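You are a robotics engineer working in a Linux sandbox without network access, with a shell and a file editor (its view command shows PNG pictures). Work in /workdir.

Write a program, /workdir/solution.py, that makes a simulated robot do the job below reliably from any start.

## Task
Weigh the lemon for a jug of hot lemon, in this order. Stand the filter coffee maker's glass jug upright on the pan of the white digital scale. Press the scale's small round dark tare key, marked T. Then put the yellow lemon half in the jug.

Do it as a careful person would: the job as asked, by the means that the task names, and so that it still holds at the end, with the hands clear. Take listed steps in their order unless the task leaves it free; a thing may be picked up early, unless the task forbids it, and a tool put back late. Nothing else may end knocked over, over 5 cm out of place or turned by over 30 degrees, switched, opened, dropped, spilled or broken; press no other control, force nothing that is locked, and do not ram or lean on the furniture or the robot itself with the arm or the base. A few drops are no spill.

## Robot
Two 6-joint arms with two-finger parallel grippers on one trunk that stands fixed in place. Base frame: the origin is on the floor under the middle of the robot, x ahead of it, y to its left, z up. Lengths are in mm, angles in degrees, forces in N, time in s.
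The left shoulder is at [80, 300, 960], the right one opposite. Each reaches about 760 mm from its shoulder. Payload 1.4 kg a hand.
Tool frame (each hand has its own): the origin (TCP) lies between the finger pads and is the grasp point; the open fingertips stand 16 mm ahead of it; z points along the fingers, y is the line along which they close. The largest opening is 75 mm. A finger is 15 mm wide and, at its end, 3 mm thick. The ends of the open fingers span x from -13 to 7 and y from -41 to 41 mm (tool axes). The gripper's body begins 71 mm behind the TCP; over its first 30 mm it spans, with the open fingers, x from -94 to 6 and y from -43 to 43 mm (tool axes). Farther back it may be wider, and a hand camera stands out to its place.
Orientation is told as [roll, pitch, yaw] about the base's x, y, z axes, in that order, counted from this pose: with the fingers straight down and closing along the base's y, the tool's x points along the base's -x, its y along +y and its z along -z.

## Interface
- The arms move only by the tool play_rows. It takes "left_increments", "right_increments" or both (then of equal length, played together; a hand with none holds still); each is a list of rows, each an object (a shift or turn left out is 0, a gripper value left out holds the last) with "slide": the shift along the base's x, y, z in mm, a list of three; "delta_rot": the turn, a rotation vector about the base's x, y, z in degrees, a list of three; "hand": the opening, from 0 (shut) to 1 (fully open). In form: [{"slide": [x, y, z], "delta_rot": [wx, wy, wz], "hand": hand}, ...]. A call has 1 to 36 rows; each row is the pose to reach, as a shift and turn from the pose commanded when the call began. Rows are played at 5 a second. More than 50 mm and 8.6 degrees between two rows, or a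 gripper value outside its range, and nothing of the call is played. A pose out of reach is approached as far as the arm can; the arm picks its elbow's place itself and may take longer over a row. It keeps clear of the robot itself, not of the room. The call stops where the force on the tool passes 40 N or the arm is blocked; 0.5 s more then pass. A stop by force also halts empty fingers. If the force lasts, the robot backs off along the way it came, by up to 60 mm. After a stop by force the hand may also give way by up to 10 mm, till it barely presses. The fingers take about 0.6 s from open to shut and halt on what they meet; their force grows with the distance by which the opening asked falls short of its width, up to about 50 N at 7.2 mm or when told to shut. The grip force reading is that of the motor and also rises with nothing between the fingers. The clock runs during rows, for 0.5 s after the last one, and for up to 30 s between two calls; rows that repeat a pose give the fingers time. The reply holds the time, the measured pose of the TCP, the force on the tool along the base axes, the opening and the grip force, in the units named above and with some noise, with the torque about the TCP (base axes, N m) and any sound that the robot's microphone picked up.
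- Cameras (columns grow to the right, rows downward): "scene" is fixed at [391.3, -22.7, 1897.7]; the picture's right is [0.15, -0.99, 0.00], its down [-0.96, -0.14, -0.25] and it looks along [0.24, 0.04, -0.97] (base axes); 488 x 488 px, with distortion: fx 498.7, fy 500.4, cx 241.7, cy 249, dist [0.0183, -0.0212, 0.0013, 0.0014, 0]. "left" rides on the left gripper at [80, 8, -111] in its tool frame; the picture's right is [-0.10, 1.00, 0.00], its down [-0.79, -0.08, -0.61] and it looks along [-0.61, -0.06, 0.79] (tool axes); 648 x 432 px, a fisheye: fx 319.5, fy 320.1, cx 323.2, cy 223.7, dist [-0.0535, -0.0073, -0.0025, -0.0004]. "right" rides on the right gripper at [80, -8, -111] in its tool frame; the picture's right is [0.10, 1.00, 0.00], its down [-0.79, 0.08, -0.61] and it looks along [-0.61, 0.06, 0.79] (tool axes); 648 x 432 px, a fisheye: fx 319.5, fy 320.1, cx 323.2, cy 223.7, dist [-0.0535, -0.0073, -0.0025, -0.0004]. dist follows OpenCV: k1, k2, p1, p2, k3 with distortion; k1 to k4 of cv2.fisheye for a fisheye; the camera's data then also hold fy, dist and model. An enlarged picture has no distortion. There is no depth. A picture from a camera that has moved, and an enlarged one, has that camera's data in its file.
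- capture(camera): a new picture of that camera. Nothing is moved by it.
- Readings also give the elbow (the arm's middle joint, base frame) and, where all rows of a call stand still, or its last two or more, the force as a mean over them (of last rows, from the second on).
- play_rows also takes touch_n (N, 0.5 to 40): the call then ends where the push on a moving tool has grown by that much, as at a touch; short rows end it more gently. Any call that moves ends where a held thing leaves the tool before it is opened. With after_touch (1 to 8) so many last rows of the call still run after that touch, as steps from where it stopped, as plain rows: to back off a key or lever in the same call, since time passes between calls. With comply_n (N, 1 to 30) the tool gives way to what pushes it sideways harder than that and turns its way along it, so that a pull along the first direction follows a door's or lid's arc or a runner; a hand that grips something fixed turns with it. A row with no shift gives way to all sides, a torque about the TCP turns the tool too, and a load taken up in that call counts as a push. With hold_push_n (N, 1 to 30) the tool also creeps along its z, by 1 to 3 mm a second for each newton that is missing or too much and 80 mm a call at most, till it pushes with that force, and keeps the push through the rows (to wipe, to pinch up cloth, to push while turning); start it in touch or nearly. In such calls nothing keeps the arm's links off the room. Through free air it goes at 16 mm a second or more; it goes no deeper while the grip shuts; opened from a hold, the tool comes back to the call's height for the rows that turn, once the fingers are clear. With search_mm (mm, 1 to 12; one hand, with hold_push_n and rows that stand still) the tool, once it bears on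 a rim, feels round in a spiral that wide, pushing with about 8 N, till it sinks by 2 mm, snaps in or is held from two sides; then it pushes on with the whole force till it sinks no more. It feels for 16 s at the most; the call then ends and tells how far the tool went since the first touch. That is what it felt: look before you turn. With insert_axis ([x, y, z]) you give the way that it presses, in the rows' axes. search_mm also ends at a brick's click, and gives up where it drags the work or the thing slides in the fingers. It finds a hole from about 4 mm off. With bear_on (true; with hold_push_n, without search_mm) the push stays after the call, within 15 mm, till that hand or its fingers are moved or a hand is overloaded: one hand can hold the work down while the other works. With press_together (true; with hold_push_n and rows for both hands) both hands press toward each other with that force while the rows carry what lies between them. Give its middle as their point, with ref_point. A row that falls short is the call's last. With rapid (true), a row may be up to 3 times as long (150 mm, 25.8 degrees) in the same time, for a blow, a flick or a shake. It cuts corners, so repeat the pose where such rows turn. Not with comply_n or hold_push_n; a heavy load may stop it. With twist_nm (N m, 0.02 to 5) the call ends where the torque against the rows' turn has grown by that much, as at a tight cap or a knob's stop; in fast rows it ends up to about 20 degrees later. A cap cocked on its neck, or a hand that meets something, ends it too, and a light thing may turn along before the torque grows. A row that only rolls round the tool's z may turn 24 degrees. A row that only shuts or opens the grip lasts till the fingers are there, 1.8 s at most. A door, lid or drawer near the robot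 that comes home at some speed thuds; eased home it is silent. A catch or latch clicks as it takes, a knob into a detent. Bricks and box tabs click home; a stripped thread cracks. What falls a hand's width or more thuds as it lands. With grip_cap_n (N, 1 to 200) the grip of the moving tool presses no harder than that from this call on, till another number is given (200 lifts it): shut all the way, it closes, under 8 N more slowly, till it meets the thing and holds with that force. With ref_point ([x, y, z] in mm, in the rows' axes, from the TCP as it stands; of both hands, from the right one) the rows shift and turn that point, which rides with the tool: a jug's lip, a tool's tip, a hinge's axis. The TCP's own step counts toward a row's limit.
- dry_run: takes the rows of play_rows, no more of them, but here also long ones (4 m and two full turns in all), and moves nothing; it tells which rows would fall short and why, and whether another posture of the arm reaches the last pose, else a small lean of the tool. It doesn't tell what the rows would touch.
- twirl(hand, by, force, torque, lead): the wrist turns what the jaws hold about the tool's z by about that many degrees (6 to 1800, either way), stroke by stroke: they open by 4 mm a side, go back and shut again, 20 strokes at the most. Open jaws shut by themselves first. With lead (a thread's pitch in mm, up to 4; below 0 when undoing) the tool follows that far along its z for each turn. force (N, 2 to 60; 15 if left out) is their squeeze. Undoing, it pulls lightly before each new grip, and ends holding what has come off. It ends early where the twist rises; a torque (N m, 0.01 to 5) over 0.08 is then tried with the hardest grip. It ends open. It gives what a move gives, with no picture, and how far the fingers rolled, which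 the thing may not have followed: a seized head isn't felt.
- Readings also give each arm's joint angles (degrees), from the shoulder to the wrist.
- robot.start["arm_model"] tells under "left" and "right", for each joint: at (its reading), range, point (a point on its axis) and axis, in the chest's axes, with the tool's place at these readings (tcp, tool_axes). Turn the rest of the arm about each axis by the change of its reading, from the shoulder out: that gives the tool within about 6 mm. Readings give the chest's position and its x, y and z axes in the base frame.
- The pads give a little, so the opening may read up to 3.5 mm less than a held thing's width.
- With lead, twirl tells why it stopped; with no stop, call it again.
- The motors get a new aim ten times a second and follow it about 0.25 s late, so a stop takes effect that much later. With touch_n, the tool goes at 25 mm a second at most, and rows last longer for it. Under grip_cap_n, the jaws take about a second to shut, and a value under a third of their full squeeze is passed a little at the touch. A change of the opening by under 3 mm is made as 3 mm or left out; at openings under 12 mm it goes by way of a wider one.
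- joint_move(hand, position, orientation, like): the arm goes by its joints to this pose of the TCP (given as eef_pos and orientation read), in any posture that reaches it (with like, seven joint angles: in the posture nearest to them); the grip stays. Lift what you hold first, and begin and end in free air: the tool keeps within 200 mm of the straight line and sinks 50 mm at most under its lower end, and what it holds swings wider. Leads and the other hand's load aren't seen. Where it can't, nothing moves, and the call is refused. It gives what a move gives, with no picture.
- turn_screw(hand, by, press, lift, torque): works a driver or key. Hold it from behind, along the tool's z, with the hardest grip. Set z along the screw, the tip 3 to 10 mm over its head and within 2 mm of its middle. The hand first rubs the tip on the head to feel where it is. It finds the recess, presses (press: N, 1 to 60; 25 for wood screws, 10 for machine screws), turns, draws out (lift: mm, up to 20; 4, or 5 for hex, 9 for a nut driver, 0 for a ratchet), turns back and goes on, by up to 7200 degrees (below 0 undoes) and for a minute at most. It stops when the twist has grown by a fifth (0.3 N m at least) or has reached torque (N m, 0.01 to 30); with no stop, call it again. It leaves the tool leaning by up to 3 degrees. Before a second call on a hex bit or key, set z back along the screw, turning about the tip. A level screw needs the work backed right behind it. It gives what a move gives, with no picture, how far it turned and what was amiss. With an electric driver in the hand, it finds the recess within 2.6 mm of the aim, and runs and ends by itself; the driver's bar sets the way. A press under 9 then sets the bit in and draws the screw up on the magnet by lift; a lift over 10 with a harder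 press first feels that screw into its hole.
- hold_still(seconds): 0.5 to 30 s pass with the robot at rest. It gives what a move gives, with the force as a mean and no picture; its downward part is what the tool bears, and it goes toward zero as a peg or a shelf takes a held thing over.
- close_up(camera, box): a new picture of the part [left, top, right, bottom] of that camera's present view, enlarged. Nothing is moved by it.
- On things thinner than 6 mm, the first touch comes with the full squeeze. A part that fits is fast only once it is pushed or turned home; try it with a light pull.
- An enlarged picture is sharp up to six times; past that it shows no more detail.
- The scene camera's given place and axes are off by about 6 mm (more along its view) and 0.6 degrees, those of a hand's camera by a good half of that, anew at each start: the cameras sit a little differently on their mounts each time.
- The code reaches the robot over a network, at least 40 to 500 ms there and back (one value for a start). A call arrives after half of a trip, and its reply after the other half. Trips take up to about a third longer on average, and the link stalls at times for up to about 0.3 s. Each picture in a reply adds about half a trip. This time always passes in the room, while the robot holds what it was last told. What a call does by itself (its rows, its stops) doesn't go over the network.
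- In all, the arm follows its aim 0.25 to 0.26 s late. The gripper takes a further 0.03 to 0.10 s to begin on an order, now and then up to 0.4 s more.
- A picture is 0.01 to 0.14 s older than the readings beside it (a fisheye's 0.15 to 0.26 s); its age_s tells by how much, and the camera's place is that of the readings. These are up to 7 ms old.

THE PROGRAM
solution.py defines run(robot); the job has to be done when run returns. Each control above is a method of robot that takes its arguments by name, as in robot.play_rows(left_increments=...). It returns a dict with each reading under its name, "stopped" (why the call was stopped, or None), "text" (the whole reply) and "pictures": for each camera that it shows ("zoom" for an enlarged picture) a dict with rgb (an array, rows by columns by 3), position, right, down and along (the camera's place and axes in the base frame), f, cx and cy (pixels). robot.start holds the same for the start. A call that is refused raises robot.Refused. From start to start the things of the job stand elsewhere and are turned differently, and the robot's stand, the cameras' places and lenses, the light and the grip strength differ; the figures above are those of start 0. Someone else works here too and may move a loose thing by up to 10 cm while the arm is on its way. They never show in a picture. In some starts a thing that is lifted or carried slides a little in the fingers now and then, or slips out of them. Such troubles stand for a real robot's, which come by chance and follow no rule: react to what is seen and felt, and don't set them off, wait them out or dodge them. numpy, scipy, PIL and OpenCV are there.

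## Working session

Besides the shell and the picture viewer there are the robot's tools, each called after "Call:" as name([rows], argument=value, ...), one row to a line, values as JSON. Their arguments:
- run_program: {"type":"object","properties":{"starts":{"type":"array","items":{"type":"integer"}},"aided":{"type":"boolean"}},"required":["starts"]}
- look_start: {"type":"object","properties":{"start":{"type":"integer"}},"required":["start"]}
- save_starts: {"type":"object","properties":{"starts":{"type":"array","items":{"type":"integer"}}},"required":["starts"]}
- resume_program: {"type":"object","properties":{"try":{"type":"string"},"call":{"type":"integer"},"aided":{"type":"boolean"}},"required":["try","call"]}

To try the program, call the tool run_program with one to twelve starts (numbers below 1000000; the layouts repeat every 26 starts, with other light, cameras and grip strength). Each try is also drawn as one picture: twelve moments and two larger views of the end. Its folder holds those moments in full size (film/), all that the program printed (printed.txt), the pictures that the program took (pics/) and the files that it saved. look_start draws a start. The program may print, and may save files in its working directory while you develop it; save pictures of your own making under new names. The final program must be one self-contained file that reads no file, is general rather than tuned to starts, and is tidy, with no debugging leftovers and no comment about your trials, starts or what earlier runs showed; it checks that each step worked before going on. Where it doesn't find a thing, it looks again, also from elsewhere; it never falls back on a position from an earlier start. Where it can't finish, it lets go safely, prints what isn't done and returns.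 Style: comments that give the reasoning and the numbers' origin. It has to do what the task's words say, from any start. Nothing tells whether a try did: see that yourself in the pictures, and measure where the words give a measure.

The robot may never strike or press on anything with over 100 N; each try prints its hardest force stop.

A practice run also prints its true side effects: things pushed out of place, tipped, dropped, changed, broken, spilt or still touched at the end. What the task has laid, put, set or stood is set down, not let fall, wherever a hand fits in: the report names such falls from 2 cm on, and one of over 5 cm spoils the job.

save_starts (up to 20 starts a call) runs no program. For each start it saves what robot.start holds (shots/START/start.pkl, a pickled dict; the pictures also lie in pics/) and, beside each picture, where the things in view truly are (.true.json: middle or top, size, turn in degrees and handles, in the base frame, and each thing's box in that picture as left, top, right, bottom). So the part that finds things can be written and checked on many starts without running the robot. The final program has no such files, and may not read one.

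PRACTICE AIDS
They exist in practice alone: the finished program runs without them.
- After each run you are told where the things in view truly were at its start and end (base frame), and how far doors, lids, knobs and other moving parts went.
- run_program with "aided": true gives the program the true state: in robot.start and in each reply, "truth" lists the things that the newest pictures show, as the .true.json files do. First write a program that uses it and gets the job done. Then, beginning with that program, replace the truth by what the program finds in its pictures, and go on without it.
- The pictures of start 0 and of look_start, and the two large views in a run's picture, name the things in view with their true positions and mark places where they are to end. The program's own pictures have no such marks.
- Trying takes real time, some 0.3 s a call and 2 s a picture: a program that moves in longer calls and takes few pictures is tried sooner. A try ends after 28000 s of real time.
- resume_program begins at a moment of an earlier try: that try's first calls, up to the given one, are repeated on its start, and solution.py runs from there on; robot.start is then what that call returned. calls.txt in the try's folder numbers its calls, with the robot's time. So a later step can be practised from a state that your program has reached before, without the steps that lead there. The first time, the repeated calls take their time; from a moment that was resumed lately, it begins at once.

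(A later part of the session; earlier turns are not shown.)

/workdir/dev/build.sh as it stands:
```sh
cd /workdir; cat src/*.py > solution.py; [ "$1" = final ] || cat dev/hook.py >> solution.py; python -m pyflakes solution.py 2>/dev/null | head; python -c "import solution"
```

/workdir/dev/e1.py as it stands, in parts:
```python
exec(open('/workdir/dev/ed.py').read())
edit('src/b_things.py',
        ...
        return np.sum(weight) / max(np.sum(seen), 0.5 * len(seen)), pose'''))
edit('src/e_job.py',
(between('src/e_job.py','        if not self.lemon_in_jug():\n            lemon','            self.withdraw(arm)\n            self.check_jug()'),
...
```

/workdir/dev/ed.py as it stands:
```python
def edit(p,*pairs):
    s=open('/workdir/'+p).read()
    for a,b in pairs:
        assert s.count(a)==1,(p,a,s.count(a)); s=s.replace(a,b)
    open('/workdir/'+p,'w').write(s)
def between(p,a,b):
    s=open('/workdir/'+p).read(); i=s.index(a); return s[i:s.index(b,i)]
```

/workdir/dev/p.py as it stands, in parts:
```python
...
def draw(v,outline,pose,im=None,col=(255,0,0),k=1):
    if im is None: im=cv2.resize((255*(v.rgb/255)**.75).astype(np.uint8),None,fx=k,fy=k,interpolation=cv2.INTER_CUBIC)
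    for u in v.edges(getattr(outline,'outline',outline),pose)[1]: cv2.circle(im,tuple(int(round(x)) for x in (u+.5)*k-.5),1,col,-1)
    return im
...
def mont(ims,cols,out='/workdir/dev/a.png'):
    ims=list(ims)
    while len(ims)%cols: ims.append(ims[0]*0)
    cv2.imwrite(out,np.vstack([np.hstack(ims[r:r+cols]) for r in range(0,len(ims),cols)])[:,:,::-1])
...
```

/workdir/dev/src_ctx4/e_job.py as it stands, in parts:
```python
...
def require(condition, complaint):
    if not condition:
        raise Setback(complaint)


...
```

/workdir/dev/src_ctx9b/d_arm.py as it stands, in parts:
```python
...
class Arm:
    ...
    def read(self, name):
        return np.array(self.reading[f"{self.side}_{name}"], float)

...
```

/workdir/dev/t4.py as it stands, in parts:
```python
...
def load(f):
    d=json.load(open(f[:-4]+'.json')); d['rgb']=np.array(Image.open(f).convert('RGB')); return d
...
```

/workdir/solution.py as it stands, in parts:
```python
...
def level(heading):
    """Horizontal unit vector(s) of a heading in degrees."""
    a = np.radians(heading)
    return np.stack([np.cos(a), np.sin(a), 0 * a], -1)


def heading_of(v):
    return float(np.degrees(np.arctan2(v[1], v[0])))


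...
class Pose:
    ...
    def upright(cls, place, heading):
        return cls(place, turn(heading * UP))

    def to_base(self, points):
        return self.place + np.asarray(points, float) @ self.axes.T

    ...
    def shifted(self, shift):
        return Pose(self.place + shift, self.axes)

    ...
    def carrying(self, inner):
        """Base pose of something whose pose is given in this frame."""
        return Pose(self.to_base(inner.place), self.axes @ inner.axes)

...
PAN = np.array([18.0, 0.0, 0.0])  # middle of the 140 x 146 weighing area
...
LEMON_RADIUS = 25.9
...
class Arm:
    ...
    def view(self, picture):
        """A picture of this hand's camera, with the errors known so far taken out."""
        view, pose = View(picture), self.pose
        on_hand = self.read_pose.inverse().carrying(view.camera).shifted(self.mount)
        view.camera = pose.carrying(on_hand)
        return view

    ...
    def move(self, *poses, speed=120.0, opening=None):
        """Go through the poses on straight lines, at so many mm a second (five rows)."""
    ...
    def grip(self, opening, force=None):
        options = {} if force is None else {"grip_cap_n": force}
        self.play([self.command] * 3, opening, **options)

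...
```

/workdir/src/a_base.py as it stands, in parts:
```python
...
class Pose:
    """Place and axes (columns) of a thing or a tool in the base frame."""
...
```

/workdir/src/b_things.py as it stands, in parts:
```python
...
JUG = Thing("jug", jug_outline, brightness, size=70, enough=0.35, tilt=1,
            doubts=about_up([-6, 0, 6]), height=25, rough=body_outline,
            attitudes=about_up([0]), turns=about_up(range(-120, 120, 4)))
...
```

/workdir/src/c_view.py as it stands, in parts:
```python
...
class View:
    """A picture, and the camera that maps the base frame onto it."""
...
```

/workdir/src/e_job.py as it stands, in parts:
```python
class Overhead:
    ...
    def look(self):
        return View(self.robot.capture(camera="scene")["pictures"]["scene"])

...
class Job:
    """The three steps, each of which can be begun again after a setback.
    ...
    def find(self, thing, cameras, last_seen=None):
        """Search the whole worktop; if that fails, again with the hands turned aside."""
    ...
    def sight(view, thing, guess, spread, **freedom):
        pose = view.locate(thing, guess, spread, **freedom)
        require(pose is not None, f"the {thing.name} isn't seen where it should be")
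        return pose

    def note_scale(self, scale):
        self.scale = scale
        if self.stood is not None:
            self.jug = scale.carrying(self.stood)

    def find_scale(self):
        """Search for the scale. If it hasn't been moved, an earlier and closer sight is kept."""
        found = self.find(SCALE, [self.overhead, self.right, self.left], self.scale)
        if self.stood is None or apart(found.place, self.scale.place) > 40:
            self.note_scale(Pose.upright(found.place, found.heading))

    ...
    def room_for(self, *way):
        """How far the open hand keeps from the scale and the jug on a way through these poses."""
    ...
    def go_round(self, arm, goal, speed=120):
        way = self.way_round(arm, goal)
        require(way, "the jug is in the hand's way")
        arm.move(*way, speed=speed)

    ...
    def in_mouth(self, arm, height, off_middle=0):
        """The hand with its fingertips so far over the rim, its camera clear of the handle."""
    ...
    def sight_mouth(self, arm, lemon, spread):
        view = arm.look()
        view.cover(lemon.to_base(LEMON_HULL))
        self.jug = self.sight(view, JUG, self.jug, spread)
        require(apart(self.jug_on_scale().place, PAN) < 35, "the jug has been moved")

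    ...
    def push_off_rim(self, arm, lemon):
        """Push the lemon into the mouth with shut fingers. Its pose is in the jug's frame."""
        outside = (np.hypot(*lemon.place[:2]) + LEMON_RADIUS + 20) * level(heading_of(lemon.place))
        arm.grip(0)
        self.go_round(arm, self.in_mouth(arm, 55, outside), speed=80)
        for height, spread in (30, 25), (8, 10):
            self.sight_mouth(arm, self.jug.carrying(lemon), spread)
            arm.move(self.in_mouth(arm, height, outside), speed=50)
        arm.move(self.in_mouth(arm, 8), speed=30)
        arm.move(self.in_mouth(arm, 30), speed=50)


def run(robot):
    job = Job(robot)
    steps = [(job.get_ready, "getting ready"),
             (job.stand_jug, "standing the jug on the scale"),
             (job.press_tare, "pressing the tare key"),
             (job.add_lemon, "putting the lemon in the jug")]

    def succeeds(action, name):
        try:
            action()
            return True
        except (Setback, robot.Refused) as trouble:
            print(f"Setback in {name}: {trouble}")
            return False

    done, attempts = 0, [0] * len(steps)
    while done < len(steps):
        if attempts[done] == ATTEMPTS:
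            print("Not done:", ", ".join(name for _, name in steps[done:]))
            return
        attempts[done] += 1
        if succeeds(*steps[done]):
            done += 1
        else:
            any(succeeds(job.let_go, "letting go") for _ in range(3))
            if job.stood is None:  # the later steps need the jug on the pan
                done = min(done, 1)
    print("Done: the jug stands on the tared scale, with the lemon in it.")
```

Call:
run_program(starts=[3,18,25,9], aided=true)

```text
start 3: the program ran to its end; ended at 232 s after 137 calls; force stops 0; side effects: none; picture: runs/051_start3/film.png
truly, at the start (base frame, mm): coffee jug middle [690.0, 251.0, 892.0], turned -168.0 degrees; kitchen scale pan top [628.0, -190.0, 808.0], turned -90.0 degrees; kitchen scale tare button middle [524.0, -245.0, 809.0], slid to -0.0 (shut 0.0, open 2.0); lemon half middle [710.0, -395.0, 803.0], turned 178.0 degrees; kitchen scale middle [610.0, -190.0, 799.0], turned -90.0 degrees; coffee maker switch middle [664.0, 336.0, 814.0], turned to 0.0 degrees (shut 0.0, open 50.0); corner cupboard second drawer middle [593.0, -250.0, 678.0], slid to 0.0 (shut 0.0, open 266.0); corner cupboard first drawer middle [593.0, 150.0, 678.0], slid to 0.0 (shut 0.0, open 266.0); coffee filter cone middle [714.0, 256.0, 1023.0], turned -148.0 degrees; filter coffee maker middle [739.0, 216.0, 944.0], turned -148.0 degrees
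truly, at the end (base frame, mm): coffee jug middle [610.0, -172.0, 872.0], turned 140.0 degrees; kitchen scale pan top [628.0, -190.0, 808.0], turned -90.0 degrees; kitchen scale tare button middle [524.0, -245.0, 809.0], slid to -0.0 (shut 0.0, open 2.0); lemon half middle [652.0, -178.0, 827.0], turned 15.0 degrees; coffee maker switch middle [664.0, 336.0, 814.0], turned to 0.0 degrees (shut 0.0, open 50.0); coffee filter cone middle [714.0, 256.0, 1023.0], turned -148.0 degrees; kitchen scale middle [610.0, -190.0, 799.0], turned -90.0 degrees; filter coffee maker middle [739.0, 216.0, 944.0], turned -148.0 degrees; corner cupboard first drawer middle [593.0, 150.0, 678.0], slid to 0.0 (shut 0.0, open 266.0); corner cupboard second drawer middle [593.0, -250.0, 678.0], slid to 0.0 (shut 0.0, open 266.0); mug middle [733.0, 247.0, 1228.0], turned -170.0 degrees; mug middle [733.0, 132.0, 1228.0], turned -170.0 degrees
truly, parts that move: kitchen scale tare button slides from 0 (shut) to 2 (open) mm: -0 at the start, -0 to 2 on the way, -0 at the end; coffee maker switch turns from 0 (shut) to 50 (open) degrees: 0 at the start, 0 to 0 on the way, 0 at the end; corner cupboard second drawer slides from 0 (shut) to 266 (open) mm: 0 at the start, 0 to 0 on the way, 0 at the end; corner cupboard first drawer slides from 0 (shut) to 266 (open) mm: 0 at the start, 0 to 0 on the way, 0 at the end
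Setback in putting the lemon in the jug: injected
Done: the jug stands on the tared scale, with the lemon in it.

start 18: the program ran to its end; ended at 312 s after 172 calls; force stops 0; side effects: none; picture: runs/051_start18/film.png
truly, at the start (base frame, mm): coffee jug middle [740.0, 201.0, 892.0], turned -168.0 degrees; kitchen scale pan top [678.0, -312.0, 808.0], turned -90.0 degrees; kitchen scale tare button middle [574.0, -367.0, 809.0], slid to -0.0 (shut 0.0, open 2.0); lemon half middle [700.0, -477.0, 803.0], turned 17.0 degrees; kitchen scale middle [660.0, -312.0, 799.0], turned -90.0 degrees; corner cupboard second drawer middle [643.0, -300.0, 678.0], slid to 0.0 (shut 0.0, open 266.0); coffee maker switch middle [714.0, 286.0, 814.0], turned to 0.0 degrees (shut 0.0, open 50.0); corner cupboard first drawer middle [643.0, 100.0, 678.0], slid to 0.0 (shut 0.0, open 266.0); coffee filter cone middle [764.0, 206.0, 1023.0], turned -148.0 degrees; filter coffee maker middle [789.0, 166.0, 944.0], turned -148.0 degrees
truly, at the end (base frame, mm): coffee jug middle [661.0, -299.0, 872.0], turned 152.0 degrees; kitchen scale pan top [678.0, -312.0, 808.0], turned -90.0 degrees; kitchen scale tare button middle [574.0, -367.0, 809.0], slid to -0.0 (shut 0.0, open 2.0); lemon half middle [681.0, -313.0, 827.0], turned -125.0 degrees; coffee maker switch middle [714.0, 286.0, 814.0], turned to 0.0 degrees (shut 0.0, open 50.0); coffee filter cone middle [764.0, 206.0, 1023.0], turned -148.0 degrees; kitchen scale middle [660.0, -312.0, 799.0], turned -90.0 degrees; filter coffee maker middle [789.0, 166.0, 944.0], turned -148.0 degrees; corner cupboard first drawer middle [643.0, 100.0, 678.0], slid to 0.0 (shut 0.0, open 266.0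); corner cupboard second drawer middle [643.0, -300.0, 678.0], slid to 0.0 (shut 0.0, open 266.0); mug middle [783.0, 197.0, 1228.0], turned -170.0 degrees
truly, parts that move: kitchen scale tare button slides from 0 (shut) to 2 (open) mm: -0 at the start, -0 to 2 on the way, -0 at the end; corner cupboard second drawer slides from 0 (shut) to 266 (open) mm: 0 at the start, 0 to 0 on the way, 0 at the end; coffee maker switch turns from 0 (shut) to 50 (open) degrees: 0 at the start, 0 to 0 on the way, 0 at the end; corner cupboard first drawer slides from 0 (shut) to 266 (open) mm: 0 at the start, 0 to 0 on the way, 0 at the end
Setback in putting the lemon in the jug: injected
Done: the jug stands on the tared scale, with the lemon in it.

start 25: the program ran to its end; ended at 326 s after 203 calls; force stops 0; side effects: none; picture: runs/051_start25/film.png
truly, at the start (base frame, mm): coffee jug middle [790.0, 201.0, 892.0], turned -168.0 degrees; kitchen scale pan top [728.0, -241.0, 808.0], turned -90.0 degrees; kitchen scale tare button middle [624.0, -296.0, 809.0], slid to -0.0 (shut 0.0, open 2.0); lemon half middle [700.0, -385.0, 803.0], turned -12.0 degrees; kitchen scale middle [710.0, -241.0, 799.0], turned -90.0 degrees; corner cupboard second drawer middle [693.0, -300.0, 678.0], slid to 0.0 (shut 0.0, open 266.0); coffee maker switch middle [764.0, 286.0, 814.0], turned to 0.0 degrees (shut 0.0, open 50.0); corner cupboard first drawer middle [693.0, 100.0, 678.0], slid to 0.0 (shut 0.0, open 266.0); coffee filter cone middle [814.0, 206.0, 1023.0], turned -148.0 degrees
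truly, at the end (base frame, mm): coffee jug middle [711.0, -232.0, 872.0], turned 151.0 degrees; kitchen scale pan top [728.0, -241.0, 808.0], turned -90.0 degrees; kitchen scale tare button middle [624.0, -296.0, 809.0], slid to -0.0 (shut 0.0, open 2.0); lemon half middle [767.0, -274.0, 949.0], turned 12.0 degrees; coffee maker switch middle [764.0, 286.0, 814.0], turned to 0.0 degrees (shut 0.0, open 50.0); coffee filter cone middle [814.0, 206.0, 1023.0], turned -148.0 degrees; kitchen scale middle [710.0, -241.0, 799.0], turned -90.0 degrees; corner cupboard first drawer middle [693.0, 100.0, 678.0], slid to 0.0 (shut 0.0, open 266.0); filter coffee maker middle [839.0, 166.0, 944.0], turned -148.0 degrees; corner cupboard second drawer middle [693.0, -300.0, 678.0], slid to 0.0 (shut 0.0, open 266.0)
truly, parts that move: kitchen scale tare button slides from 0 (shut) to 2 (open) mm: -0 at the start, -0 to 2 on the way, -0 at the end; corner cupboard second drawer slides from 0 (shut) to 266 (open) mm: 0 at the start, 0 to 0 on the way, 0 at the end; coffee maker switch turns from 0 (shut) to 50 (open) degrees: 0 at the start, 0 to 0 on the way, 0 at the end; corner cupboard first drawer slides from 0 (shut) to 266 (open) mm: 0 at the start, 0 to 0 on the way, 0 at the end
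Setback in putting the lemon in the jug: injected
Setback in putting the lemon in the jug: the jug's mouth is out of reach
Setback in putting the lemon in the jug: the jug's mouth is out of reach
Setback in putting the lemon in the jug: the jug's mouth is out of reach
Setback in putting the lemon in the jug: the jug's mouth is out of reach
Setback in putting the lemon in the jug: the jug's mouth is out of reach
Setback in putting the lemon in the jug: the jug's mouth is out of reach
Setback in putting the lemon in the jug: the jug's mouth is out of reach
Setback in putting the lemon in the jug: the jug's mouth is out of reach
Setback in putting the lemon in the jug: the jug's mouth is out of reach
Not done: putting the lemon in the jug

start 9: the program ran to its end; ended at 420 s after 228 calls; force stops 0; side effects: none; picture: runs/051_start9/film.png
truly, at the start (base frame, mm): coffee jug middle [740.0, 251.0, 892.0], turned -168.0 degrees; kitchen scale pan top [678.0, -169.0, 808.0], turned -90.0 degrees; kitchen scale tare button middle [574.0, -224.0, 809.0], slid to -0.0 (shut 0.0, open 2.0); lemon half middle [672.0, -377.0, 803.0], turned -52.0 degrees; kitchen scale middle [660.0, -169.0, 799.0], turned -90.0 degrees; coffee maker switch middle [714.0, 336.0, 814.0], turned to 0.0 degrees (shut 0.0, open 50.0); corner cupboard second drawer middle [643.0, -250.0, 678.0], slid to 0.0 (shut 0.0, open 266.0); corner cupboard first drawer middle [643.0, 150.0, 678.0], slid to 0.0 (shut 0.0, open 266.0); coffee filter cone middle [764.0, 256.0, 1023.0], turned -148.0 degrees; filter coffee maker middle [789.0, 216.0, 944.0], turned -148.0 degrees
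truly, at the end (base frame, mm): coffee jug middle [663.0, -153.0, 872.0], turned 141.0 degrees; kitchen scale pan top [678.0, -169.0, 808.0], turned -90.0 degrees; kitchen scale tare button middle [574.0, -224.0, 809.0], slid to -0.0 (shut 0.0, open 2.0); lemon half middle [685.0, -123.0, 949.0], turned -33.0 degrees; coffee maker switch middle [714.0, 336.0, 814.0], turned to 0.0 degrees (shut 0.0, open 50.0); coffee filter cone middle [764.0, 256.0, 1023.0], turned -148.0 degrees; corner cupboard first drawer middle [643.0, 150.0, 678.0], slid to 0.0 (shut 0.0, open 266.0); kitchen scale middle [660.0, -169.0, 799.0], turned -90.0 degrees; filter coffee maker middle [789.0, 216.0, 944.0], turned -148.0 degrees; corner cupboard second drawer middle [643.0, -250.0, 678.0], slid to 0.0 (shut 0.0, open 266.0); mug middle [783.0, 247.0, 1228.0], turned -170.0 degrees; mug middle [783.0, 132.0, 1228.0], turned -170.0 degrees
truly, parts that move: kitchen scale tare button slides from 0 (shut) to 2 (open) mm: -0 at the start, -0 to 2 on the way, -0 at the end; coffee maker switch turns from 0 (shut) to 50 (open) degrees: 0 at the start, 0 to 0 on the way, 0 at the end; corner cupboard second drawer slides from 0 (shut) to 266 (open) mm: 0 at the start, 0 to 0 on the way, 0 at the end; corner cupboard first drawer slides from 0 (shut) to 266 (open) mm: 0 at the start, 0 to 0 on the way, 0 at the end
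Setback in putting the lemon in the jug: injected
Setback in putting the lemon in the jug: the jug isn't seen where it should be
Setback in putting the lemon in the jug: the jug isn't seen where it should be
Setback in putting the lemon in the jug: the jug isn't seen where it should be
Setback in putting the lemon in the jug: the jug isn't seen where it should be
Setback in putting the lemon in the jug: the jug isn't seen where it should be
Setback in putting the lemon in the jug: the jug isn't seen where it should be
Setback in putting the lemon in the jug: the jug isn't seen where it should be
Setback in putting the lemon in the jug: the jug isn't seen where it should be
Setback in putting the lemon in the jug: the jug isn't seen where it should be
Not done: putting the lemon in the jug
```

```bash
cd /workdir; n=$(ls runs | tail -1 | cut -d_ -f1); for d in runs/${n}_*; do echo == $d; grep -E "RIM END|SETBACK|INJUG|Trace|heard" $d/log.txt | cut -c1-150; sed -n '/RIM END/,$p' $d/log.txt | grep -E "lemon|jug" | grep see | cut -c1-150 | head -8; done
```

```text
== runs/051_start18
   94 heard: click
  INJUG False 105 true [700.0, -477.0, 803.0] 17.0 tilt 0
RIM END true [657.0, -345.0, 949.0] 49.0 tilt 0
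SETBACK injected
  INJUG False 151 true [657.0, -345.0, 949.0] 49.0 tilt 0
   160 heard: thud
  INJUG True 170 true [681.0, -313.0, 827.0] -125.0 tilt 146
  see #147 v57 jug 0.46 [ 680.4 -305.9  803.4] h -25.9 tilt 0.7 true [ 682.6 -310.5] z [808.0, 936.0] h -28.0 tilt 0 
  see #151 v61 lemon 0.85 [ 654.1 -346.6  948.6] h -22.5 tilt 2.8 true [657.0, -345.0, 949.0] 49.0 tilt 0 
  see #153 v64 lemon 0.82 [ 654.  -346.5  949.4] h -7.0 tilt 2.2 true [657.0, -345.0, 949.0] 49.0 tilt 0 
  see #156 v65 jug 0.52 [ 683.9 -308.1  804.8] h -27.3 tilt 0.9 true [ 682.6 -310.5] z [808.0, 936.0] h -28.0 tilt 0 
  see #158 v66 jug 0.54 [ 683.9 -310.   806.4] h -27.7 tilt 0.4 true [ 682.6 -310.5] z [808.0, 936.0] h -28.0 tilt 0 
  see #166 v67 jug 0.53 [ 678.9 -306.9  803.7] h -26.5 tilt 0.7 true [ 682.6 -310.5] z [808.0, 936.0] h -28.0 tilt 0 
  see #170 v71 lemon 0.00 [ 683.8 -324.6  792.6] h -14.0 tilt 23.4 true [681.0, -313.0, 827.0] -125.0 tilt 146 NONE
== runs/051_start25
   89 heard: click
  INJUG False 100 true [700.0, -385.0, 803.0] -12.0 tilt 0
RIM END true [767.0, -274.0, 949.0] 12.0 tilt 0
SETBACK injected
  INJUG False 144 true [767.0, -274.0, 949.0] 12.0 tilt 0
SETBACK the jug's mouth is out of reach
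  INJUG False 151 true [767.0, -274.0, 949.0] 12.0 tilt 0
SETBACK the jug's mouth is out of reach
  INJUG False 158 true [767.0, -274.0, 949.0] 12.0 tilt 0
SETBACK the jug's mouth is out of reach
  INJUG False 165 true [767.0, -274.0, 949.0] 12.0 tilt 0
SETBACK the jug's mouth is out of reach
  INJUG False 172 true [767.0, -274.0, 949.0] 12.0 tilt 0
SETBACK the jug's mouth is out of reach
  INJUG False 179 true [767.0, -274.0, 949.0] 12.0 tilt 0
SETBACK the jug's mouth is out of reach
  INJUG False 186 true [767.0, -274.0, 949.0] 12.0 tilt 0
SETBACK the jug's mouth is out of reach
  INJUG False 193 true [767.0, -274.0, 949.0] 12.0 tilt 0
SETBACK the jug's mouth is out of reach
  INJUG False 200 true [767.0, -274.0, 949.0] 12.0 tilt 0
SETBACK the jug's mouth is out of reach
  see #142 v55 jug 0.43 [ 730.6 -238.2  804.5] h -26.3 tilt 1.1 true [ 732.4 -243.9] z [808.0, 936.0] h -29.0 tilt 0 
  see #146 v60 lemon 0.83 [ 764.4 -266.7  929.1] h -16.7 tilt 1.1 true [767.0, -274.0, 949.0] 12.0 tilt 0 
  see #149 v62 jug 0.48 [ 729.6 -242.9  806.1] h -28.5 tilt 0.6 true [ 732.4 -243.9] z [808.0, 936.0] h -29.0 tilt 0 
  see #153 v67 lemon 0.86 [ 764.  -266.6  929.9] h -22.7 tilt 0.9 true [767.0, -274.0, 949.0] 12.0 tilt 0 
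  see #156 v69 jug 0.46 [ 729.2 -237.1  807.1] h -23.7 tilt 0.8 true [ 732.4 -243.9] z [808.0, 936.0] h -29.0 tilt 0 
  see #160 v74 lemon 0.85 [ 764.9 -266.8  928.1] h -24.2 tilt 0.7 true [767.0, -274.0, 949.0] 12.0 tilt 0 
  see #163 v76 jug 0.44 [ 728.8 -242.6  806.2] h -28.5 tilt 0.3 true [ 732.4 -243.9] z [808.0, 936.0] h -29.0 tilt 0 
  see #167 v81 lemon 0.84 [ 764.3 -266.6  929.1] h -21.6 tilt 0.9 true [767.0, -274.0, 949.0] 12.0 tilt 0 
== runs/051_start3
   59 heard: click
  INJUG False 70 true [710.0, -395.0, 803.0] 178.0 tilt 0
RIM END true [588.0, -201.0, 949.0] -163.0 tilt 0
SETBACK injected
  INJUG False 116 true [588.0, -201.0, 949.0] -163.0 tilt 0
   125 heard: thud
  INJUG True 135 true [652.0, -178.0, 827.0] 15.0 tilt 146
  see #112 v45 jug 0.57 [ 627.2 -190.6  807.2] h -40.2 tilt 0.9 true [ 628.8 -187.7] z [808.0, 936.0] h -40.0 tilt 0 
  see #116 v49 lemon 0.86 [ 586.4 -197.5  946.5] h -23.0 tilt 1.2 true [588.0, -201.0, 949.0] -163.0 tilt 0 
  see #118 v52 lemon 0.82 [ 586.5 -197.5  946.2] h -17.3 tilt 1.2 true [588.0, -201.0, 949.0] -163.0 tilt 0 
  see #121 v53 jug 0.56 [ 628.2 -187.2  808.6] h -40.4 tilt 1.0 true [ 628.8 -187.7] z [808.0, 936.0] h -40.0 tilt 0 
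  see #123 v54 jug 0.55 [ 629.9 -184.6  808.2] h -39.8 tilt 0.2 true [ 628.8 -187.7] z [808.0, 936.0] h -40.0 tilt 0 
  see #131 v55 jug 0.60 [ 626.6 -189.4  806.3] h -39.6 tilt 0.4 true [ 628.8 -187.7] z [808.0, 936.0] h -40.0 tilt 0 
  see #135 v59 lemon 0.00 [ 639.2 -158.5  919.7] h -28.4 tilt 11.0 true [652.0, -178.0, 827.0] 15.0 tilt 146 NONE
== runs/051_start9
   60 heard: click
  INJUG False 71 true [672.0, -377.0, 803.0] -52.0 tilt 0
RIM END true [685.0, -123.0, 949.0] -33.0 tilt 0
SETBACK injected
  INJUG False 115 true [685.0, -123.0, 949.0] -33.0 tilt 0
SETBACK the jug isn't seen where it should be
  INJUG False 128 true [685.0, -123.0, 949.0] -33.0 tilt 0
SETBACK the jug isn't seen where it should be
  INJUG False 141 true [685.0, -123.0, 949.0] -33.0 tilt 0
SETBACK the jug isn't seen where it should be
  INJUG False 154 true [685.0, -123.0, 949.0] -33.0 tilt 0
SETBACK the jug isn't seen where it should be
  INJUG False 167 true [685.0, -123.0, 949.0] -33.0 tilt 0
SETBACK the jug isn't seen where it should be
  INJUG False 180 true [685.0, -123.0, 949.0] -33.0 tilt 0
SETBACK the jug isn't seen where it should be
  INJUG False 193 true [685.0, -123.0, 949.0] -33.0 tilt 0
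SETBACK the jug isn't seen where it should be
  INJUG False 206 true [685.0, -123.0, 949.0] -33.0 tilt 0
SETBACK the jug isn't seen where it should be
  INJUG False 219 true [685.0, -123.0, 949.0] -33.0 tilt 0
SETBACK the jug isn't seen where it should be
  see #113 v46 jug 0.53 [ 679.6 -170.9  793.6] h -39.2 tilt 0.8 true [ 682.  -168.4] z [808.0, 936.0] h -39.0 tilt 0 
  see #117 v51 lemon 0.78 [ 683.2 -115.9  940.3] h -23.4 tilt 0.4 true [685.0, -123.0, 949.0] -33.0 tilt 0 
  see #120 v52 jug 0.23 [ 717.1 -162.8  817.2] h -48.2 tilt 1.8 true [ 682.  -168.4] z [808.0, 936.0] h -39.0 tilt 0 NONE
SETBACK the jug isn't seen where it should be
  see #126 v54 jug 0.52 [ 680.7 -167.2  797.7] h -39.1 tilt 0.6 true [ 682.  -168.4] z [808.0, 936.0] h -39.0 tilt 0 
  see #130 v59 lemon 0.80 [ 682.7 -116.1  941.5] h -24.9 tilt 0.2 true [685.0, -123.0, 949.0] -33.0 tilt 0 
  see #133 v60 jug 0.21 [ 709.1 -159.   821.1] h -35.3 tilt 1.2 true [ 682.  -168.4] z [808.0, 936.0] h -39.0 tilt 0 NONE
SETBACK the jug isn't seen where it should be
```

```bash
cd /workdir; cat > dev/t5.py <<'X'
exec(open('/workdir/dev/p.py').read())
ims=[]
for s,ns in ((9,(120,)),(3,(121,)),(18,(156,))):
    st,views,mv=pickle.load(open(f'/workdir/runs/051_start{s}/log.pkl','rb'))
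    for w in views:
        if w['n'] in ns and w['thing']=='jug':
            v=View(w['pic']); v.camera=Pose(*w['cam']); v.free=np.unpackbits(w['free'])[:v.free.size].reshape(v.free.shape)
            im=draw(v,JUG,Pose(*w['guess'][:2]),col=(0,255,0)); draw(v,JUG,Pose(*w['pose']),im); im[v.free==0]//=2; ims.append(im)
mont(ims,3)
X
python3 dev/t5.py; grep -B4 -A1 "see #120" runs/051_start9/log.txt | cut -c1-160
```

```text
  see #116 v50 scale 0.84 [ 658.9 -160.7  815.7] h 0.5 tilt 0.7 true [660.0, -169.0, 799.0] -90.0 tilt 0 
  see #117 v51 lemon 0.78 [ 683.2 -115.9  940.3] h -23.4 tilt 0.4 true [685.0, -123.0, 949.0] -33.0 tilt 0 
r grip #118 t183.7 [ 399.5 -299.7  970.4] h -0 0 F [-0.2 -0.3 -0.8] g 1.1 0.2
r move #119 t190.1 [683.6 -80.8 994.6] h 20 err [ 0.1 -0.7 -0.4] [-0.   0.2  0.1] F [-5.3 -1.6 -0.6] g 1.1 0.1
  see #120 v52 jug 0.23 [ 717.1 -162.8  817.2] h -48.2 tilt 1.8 true [ 682.  -168.4] z [808.0, 936.0] h -39.0 tilt 0 NONE
SETBACK the jug isn't seen where it should be
```

View /workdir/dev/a.png

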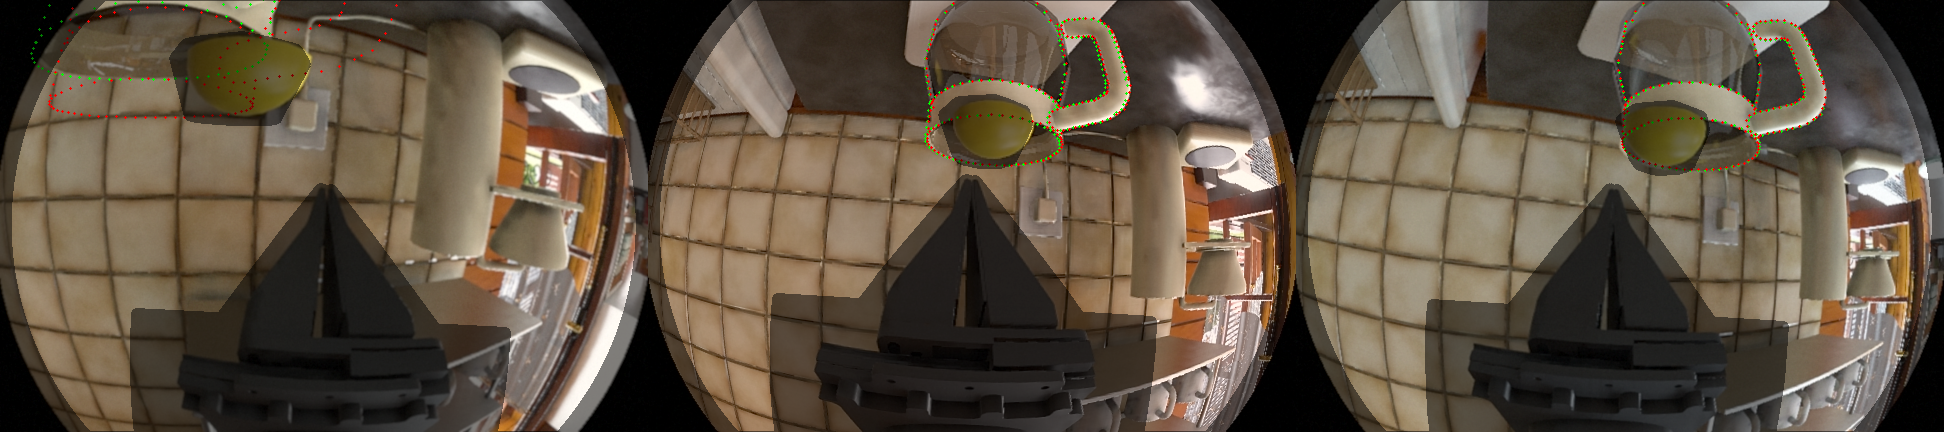

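```bash
cd /workdir; cat > dev/e2.py <<'X'
exec(open('/workdir/dev/ed.py').read())
edit('src/e_job.py',
(between('src/e_job.py','        outside = (np.hypot(*lemon.place[:2])','\n\ndef run('),
'''        above = self.in_mouth(arm, 50)
        arm.grip(0)
        # From short of the mouth, the hand's camera has the whole jug in view.
        self.go_round(arm, above.shifted(-50 * level(heading_of(above.axes[:, 2]))), speed=80)
        self.sight_mouth(arm, self.jug.carrying(lemon), 25)
        outside = (np.hypot(*lemon.place[:2]) + LEMON_RADIUS + 20) * level(heading_of(lemon.place))
        way = [self.in_mouth(arm, 50, outside), self.in_mouth(arm, 10, outside),
               self.in_mouth(arm, 10), self.in_mouth(arm, 30)]
        require(self.room_for(*way) > 3, "the jug is in the hand's way")
        arm.move(*way, speed=35)
'''))
X
python3 dev/e2.py; sed -n '/def push_off_rim/,/^def run/p' src/e_job.py
cat > dev/stub.py <<'X'

def _stub(s):
    s.find_scale(); s.jug = s.find(JUG, [s.overhead]); v = s.overhead.look()
    s.jug = s.sight(v, JUG, Pose.upright(s.scale.to_base(PAN), s.jug.heading), 30)
    s.stood = Pose.upright(PAN + [0, 2, 0], s.jug.heading - s.scale.heading); s.note_scale(s.scale); s.tare_force = 7
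Job.stand_jug = _stub
Job.press_tare = lambda s: None
X
sh dev/build.sh; cat dev/stub.py >> solution.py; sed -n 106,113p runs/051_start9/calls.txt; sed -n 106,112p runs/051_start3/calls.txt
```

```text
    def push_off_rim(self, arm, lemon):
        """Push the lemon into the mouth with shut fingers. Its pose is in the jug's frame."""
        above = self.in_mouth(arm, 50)
        arm.grip(0)
        # From short of the mouth, the hand's camera has the whole jug in view.
        self.go_round(arm, above.shifted(-50 * level(heading_of(above.axes[:, 2]))), speed=80)
        self.sight_mouth(arm, self.jug.carrying(lemon), 25)
        outside = (np.hypot(*lemon.place[:2]) + LEMON_RADIUS + 20) * level(heading_of(lemon.place))
        way = [self.in_mouth(arm, 50, outside), self.in_mouth(arm, 10, outside),
               self.in_mouth(arm, 10), self.in_mouth(arm, 30)]
        require(self.room_for(*way) > 3, "the jug is in the hand's way")
        arm.move(*way, speed=35)


def run(robot):
106 163.6 s play_rows
107 163.7 s capture
108 166.1 s play_rows
109 170.0 s play_rows
110 170.8 s joint_move
111 170.8 s capture
112 171.1 s capture
113 175.7 s capture
106 179.8 s capture
107 182.3 s play_rows
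108 185.7 s play_rows
109 186.7 s joint_move
110 186.9 s capture
111 187.3 s capture
112 192.2 s capture
```

Call:
resume_program(try="051_start9", call=111, aided=true)

```text
start 9: the program ran to its end; ended at 217 s after 31 calls; force stops 0; side effects: none; picture: runs/052_start9/film.png
truly, at the start (base frame, mm): coffee jug middle [740.0, 251.0, 892.0], turned -168.0 degrees; kitchen scale pan top [678.0, -169.0, 808.0], turned -90.0 degrees; kitchen scale tare button middle [574.0, -224.0, 809.0], slid to -0.0 (shut 0.0, open 2.0); lemon half middle [672.0, -377.0, 803.0], turned -52.0 degrees; kitchen scale middle [660.0, -169.0, 799.0], turned -90.0 degrees; coffee maker switch middle [714.0, 336.0, 814.0], turned to 0.0 degrees (shut 0.0, open 50.0); corner cupboard second drawer middle [643.0, -250.0, 678.0], slid to 0.0 (shut 0.0, open 266.0); corner cupboard first drawer middle [643.0, 150.0, 678.0], slid to 0.0 (shut 0.0, open 266.0); coffee filter cone middle [764.0, 256.0, 1023.0], turned -148.0 degrees; filter coffee maker middle [789.0, 216.0, 944.0], turned -148.0 degrees
truly, at the end (base frame, mm): coffee jug middle [663.0, -153.0, 872.0], turned 141.0 degrees; kitchen scale pan top [678.0, -169.0, 808.0], turned -90.0 degrees; kitchen scale tare button middle [574.0, -224.0, 809.0], slid to -0.0 (shut 0.0, open 2.0); lemon half middle [677.0, -167.0, 827.0], turned 16.0 degrees; coffee maker switch middle [714.0, 336.0, 814.0], turned to 0.0 degrees (shut 0.0, open 50.0); coffee filter cone middle [764.0, 256.0, 1023.0], turned -148.0 degrees; corner cupboard first drawer middle [643.0, 150.0, 678.0], slid to 0.0 (shut 0.0, open 266.0); kitchen scale middle [660.0, -169.0, 799.0], turned -90.0 degrees; filter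 coffee maker middle [789.0, 216.0, 944.0], turned -148.0 degrees; corner cupboard second drawer middle [643.0, -250.0, 678.0], slid to 0.0 (shut 0.0, open 266.0); mug middle [783.0, 247.0, 1228.0], turned -170.0 degrees; mug middle [783.0, 132.0, 1228.0], turned -170.0 degrees
truly, parts that move: kitchen scale tare button slides from 0 (shut) to 2 (open) mm: -0 at the start, -0 to 2 on the way, -0 at the end; coffee maker switch turns from 0 (shut) to 50 (open) degrees: 0 at the start, 0 to 0 on the way, 0 at the end; corner cupboard second drawer slides from 0 (shut) to 266 (open) mm: 0 at the start, 0 to 0 on the way, 0 at the end; corner cupboard first drawer slides from 0 (shut) to 266 (open) mm: 0 at the start, 0 to 0 on the way, 0 at the end
Done: the jug stands on the tared scale, with the lemon in it.
```

Call:
resume_program(try="048_start7810", call=90)

```text
start 7810: the program ran to its end; ended at 263 s after 31 calls; force stops 0; side effects: none; picture: runs/053_start7810/film.png
truly, at the start (base frame, mm): coffee jug middle [740.0, 251.0, 892.0], turned -168.0 degrees; kitchen scale pan top [678.0, -156.0, 808.0], turned -90.0 degrees; kitchen scale tare button middle [574.0, -211.0, 809.0], slid to -0.0 (shut 0.0, open 2.0); lemon half middle [694.0, -329.0, 803.0], turned -130.0 degrees; kitchen scale middle [660.0, -156.0, 799.0], turned -90.0 degrees; corner cupboard second drawer middle [643.0, -250.0, 678.0], slid to 0.0 (shut 0.0, open 266.0); coffee maker switch middle [714.0, 336.0, 814.0], turned to 0.0 degrees (shut 0.0, open 50.0); corner cupboard first drawer middle [643.0, 150.0, 678.0], slid to 0.0 (shut 0.0, open 266.0); coffee filter cone middle [764.0, 256.0, 1023.0], turned -148.0 degrees; filter coffee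 maker middle [789.0, 216.0, 944.0], turned -148.0 degrees
truly, at the end (base frame, mm): coffee jug middle [658.0, -138.0, 872.0], turned 144.0 degrees; kitchen scale pan top [678.0, -156.0, 808.0], turned -90.0 degrees; kitchen scale tare button middle [574.0, -211.0, 809.0], slid to -0.0 (shut 0.0, open 2.0); lemon half middle [679.0, -131.0, 827.0], turned 144.0 degrees; coffee maker switch middle [714.0, 336.0, 814.0], turned to 0.0 degrees (shut 0.0, open 50.0); coffee filter cone middle [764.0, 256.0, 1023.0], turned -148.0 degrees; kitchen scale middle [660.0, -156.0, 799.0], turned -90.0 degrees; corner cupboard first drawer middle [643.0, 150.0, 678.0], slid to 0.0 (shut 0.0, open 266.0); filter coffee maker middle [789.0, 216.0, 944.0], turned -148.0 degrees; corner cupboard second drawer middle [643.0, -250.0, 678.0], slid to 0.0 (shut 0.0, open 266.0); mug middle [783.0, 247.0, 1228.0], turned -170.0 degrees; mug middle [783.0, 132.0, 1228.0], turned -170.0 degrees
truly, parts that move: kitchen scale tare button slides from 0 (shut) to 2 (open) mm: -0 at the start, -0 to -0 on the way, -0 at the end; corner cupboard second drawer slides from 0 (shut) to 266 (open) mm: 0 at the start, 0 to 0 on the way, 0 at the end; coffee maker switch turns from 0 (shut) to 50 (open) degrees: 0 at the start, 0 to 0 on the way, 0 at the end; corner cupboard first drawer slides from 0 (shut) to 266 (open) mm: 0 at the start, 0 to 0 on the way, 0 at the end
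Done: the jug stands on the tared scale, with the lemon in it.
```

```bash
cd /workdir; sh dev/build.sh final; awk 'length>100' solution.py; wc -l solution.py; grep -n "truth\|open(\|pickle" solution.py; cp solution.py dev/solution_run054.py; rm -rf dev/src_ctx10; cp -r src dev/src_ctx10
```

```text
1431 solution.py
```

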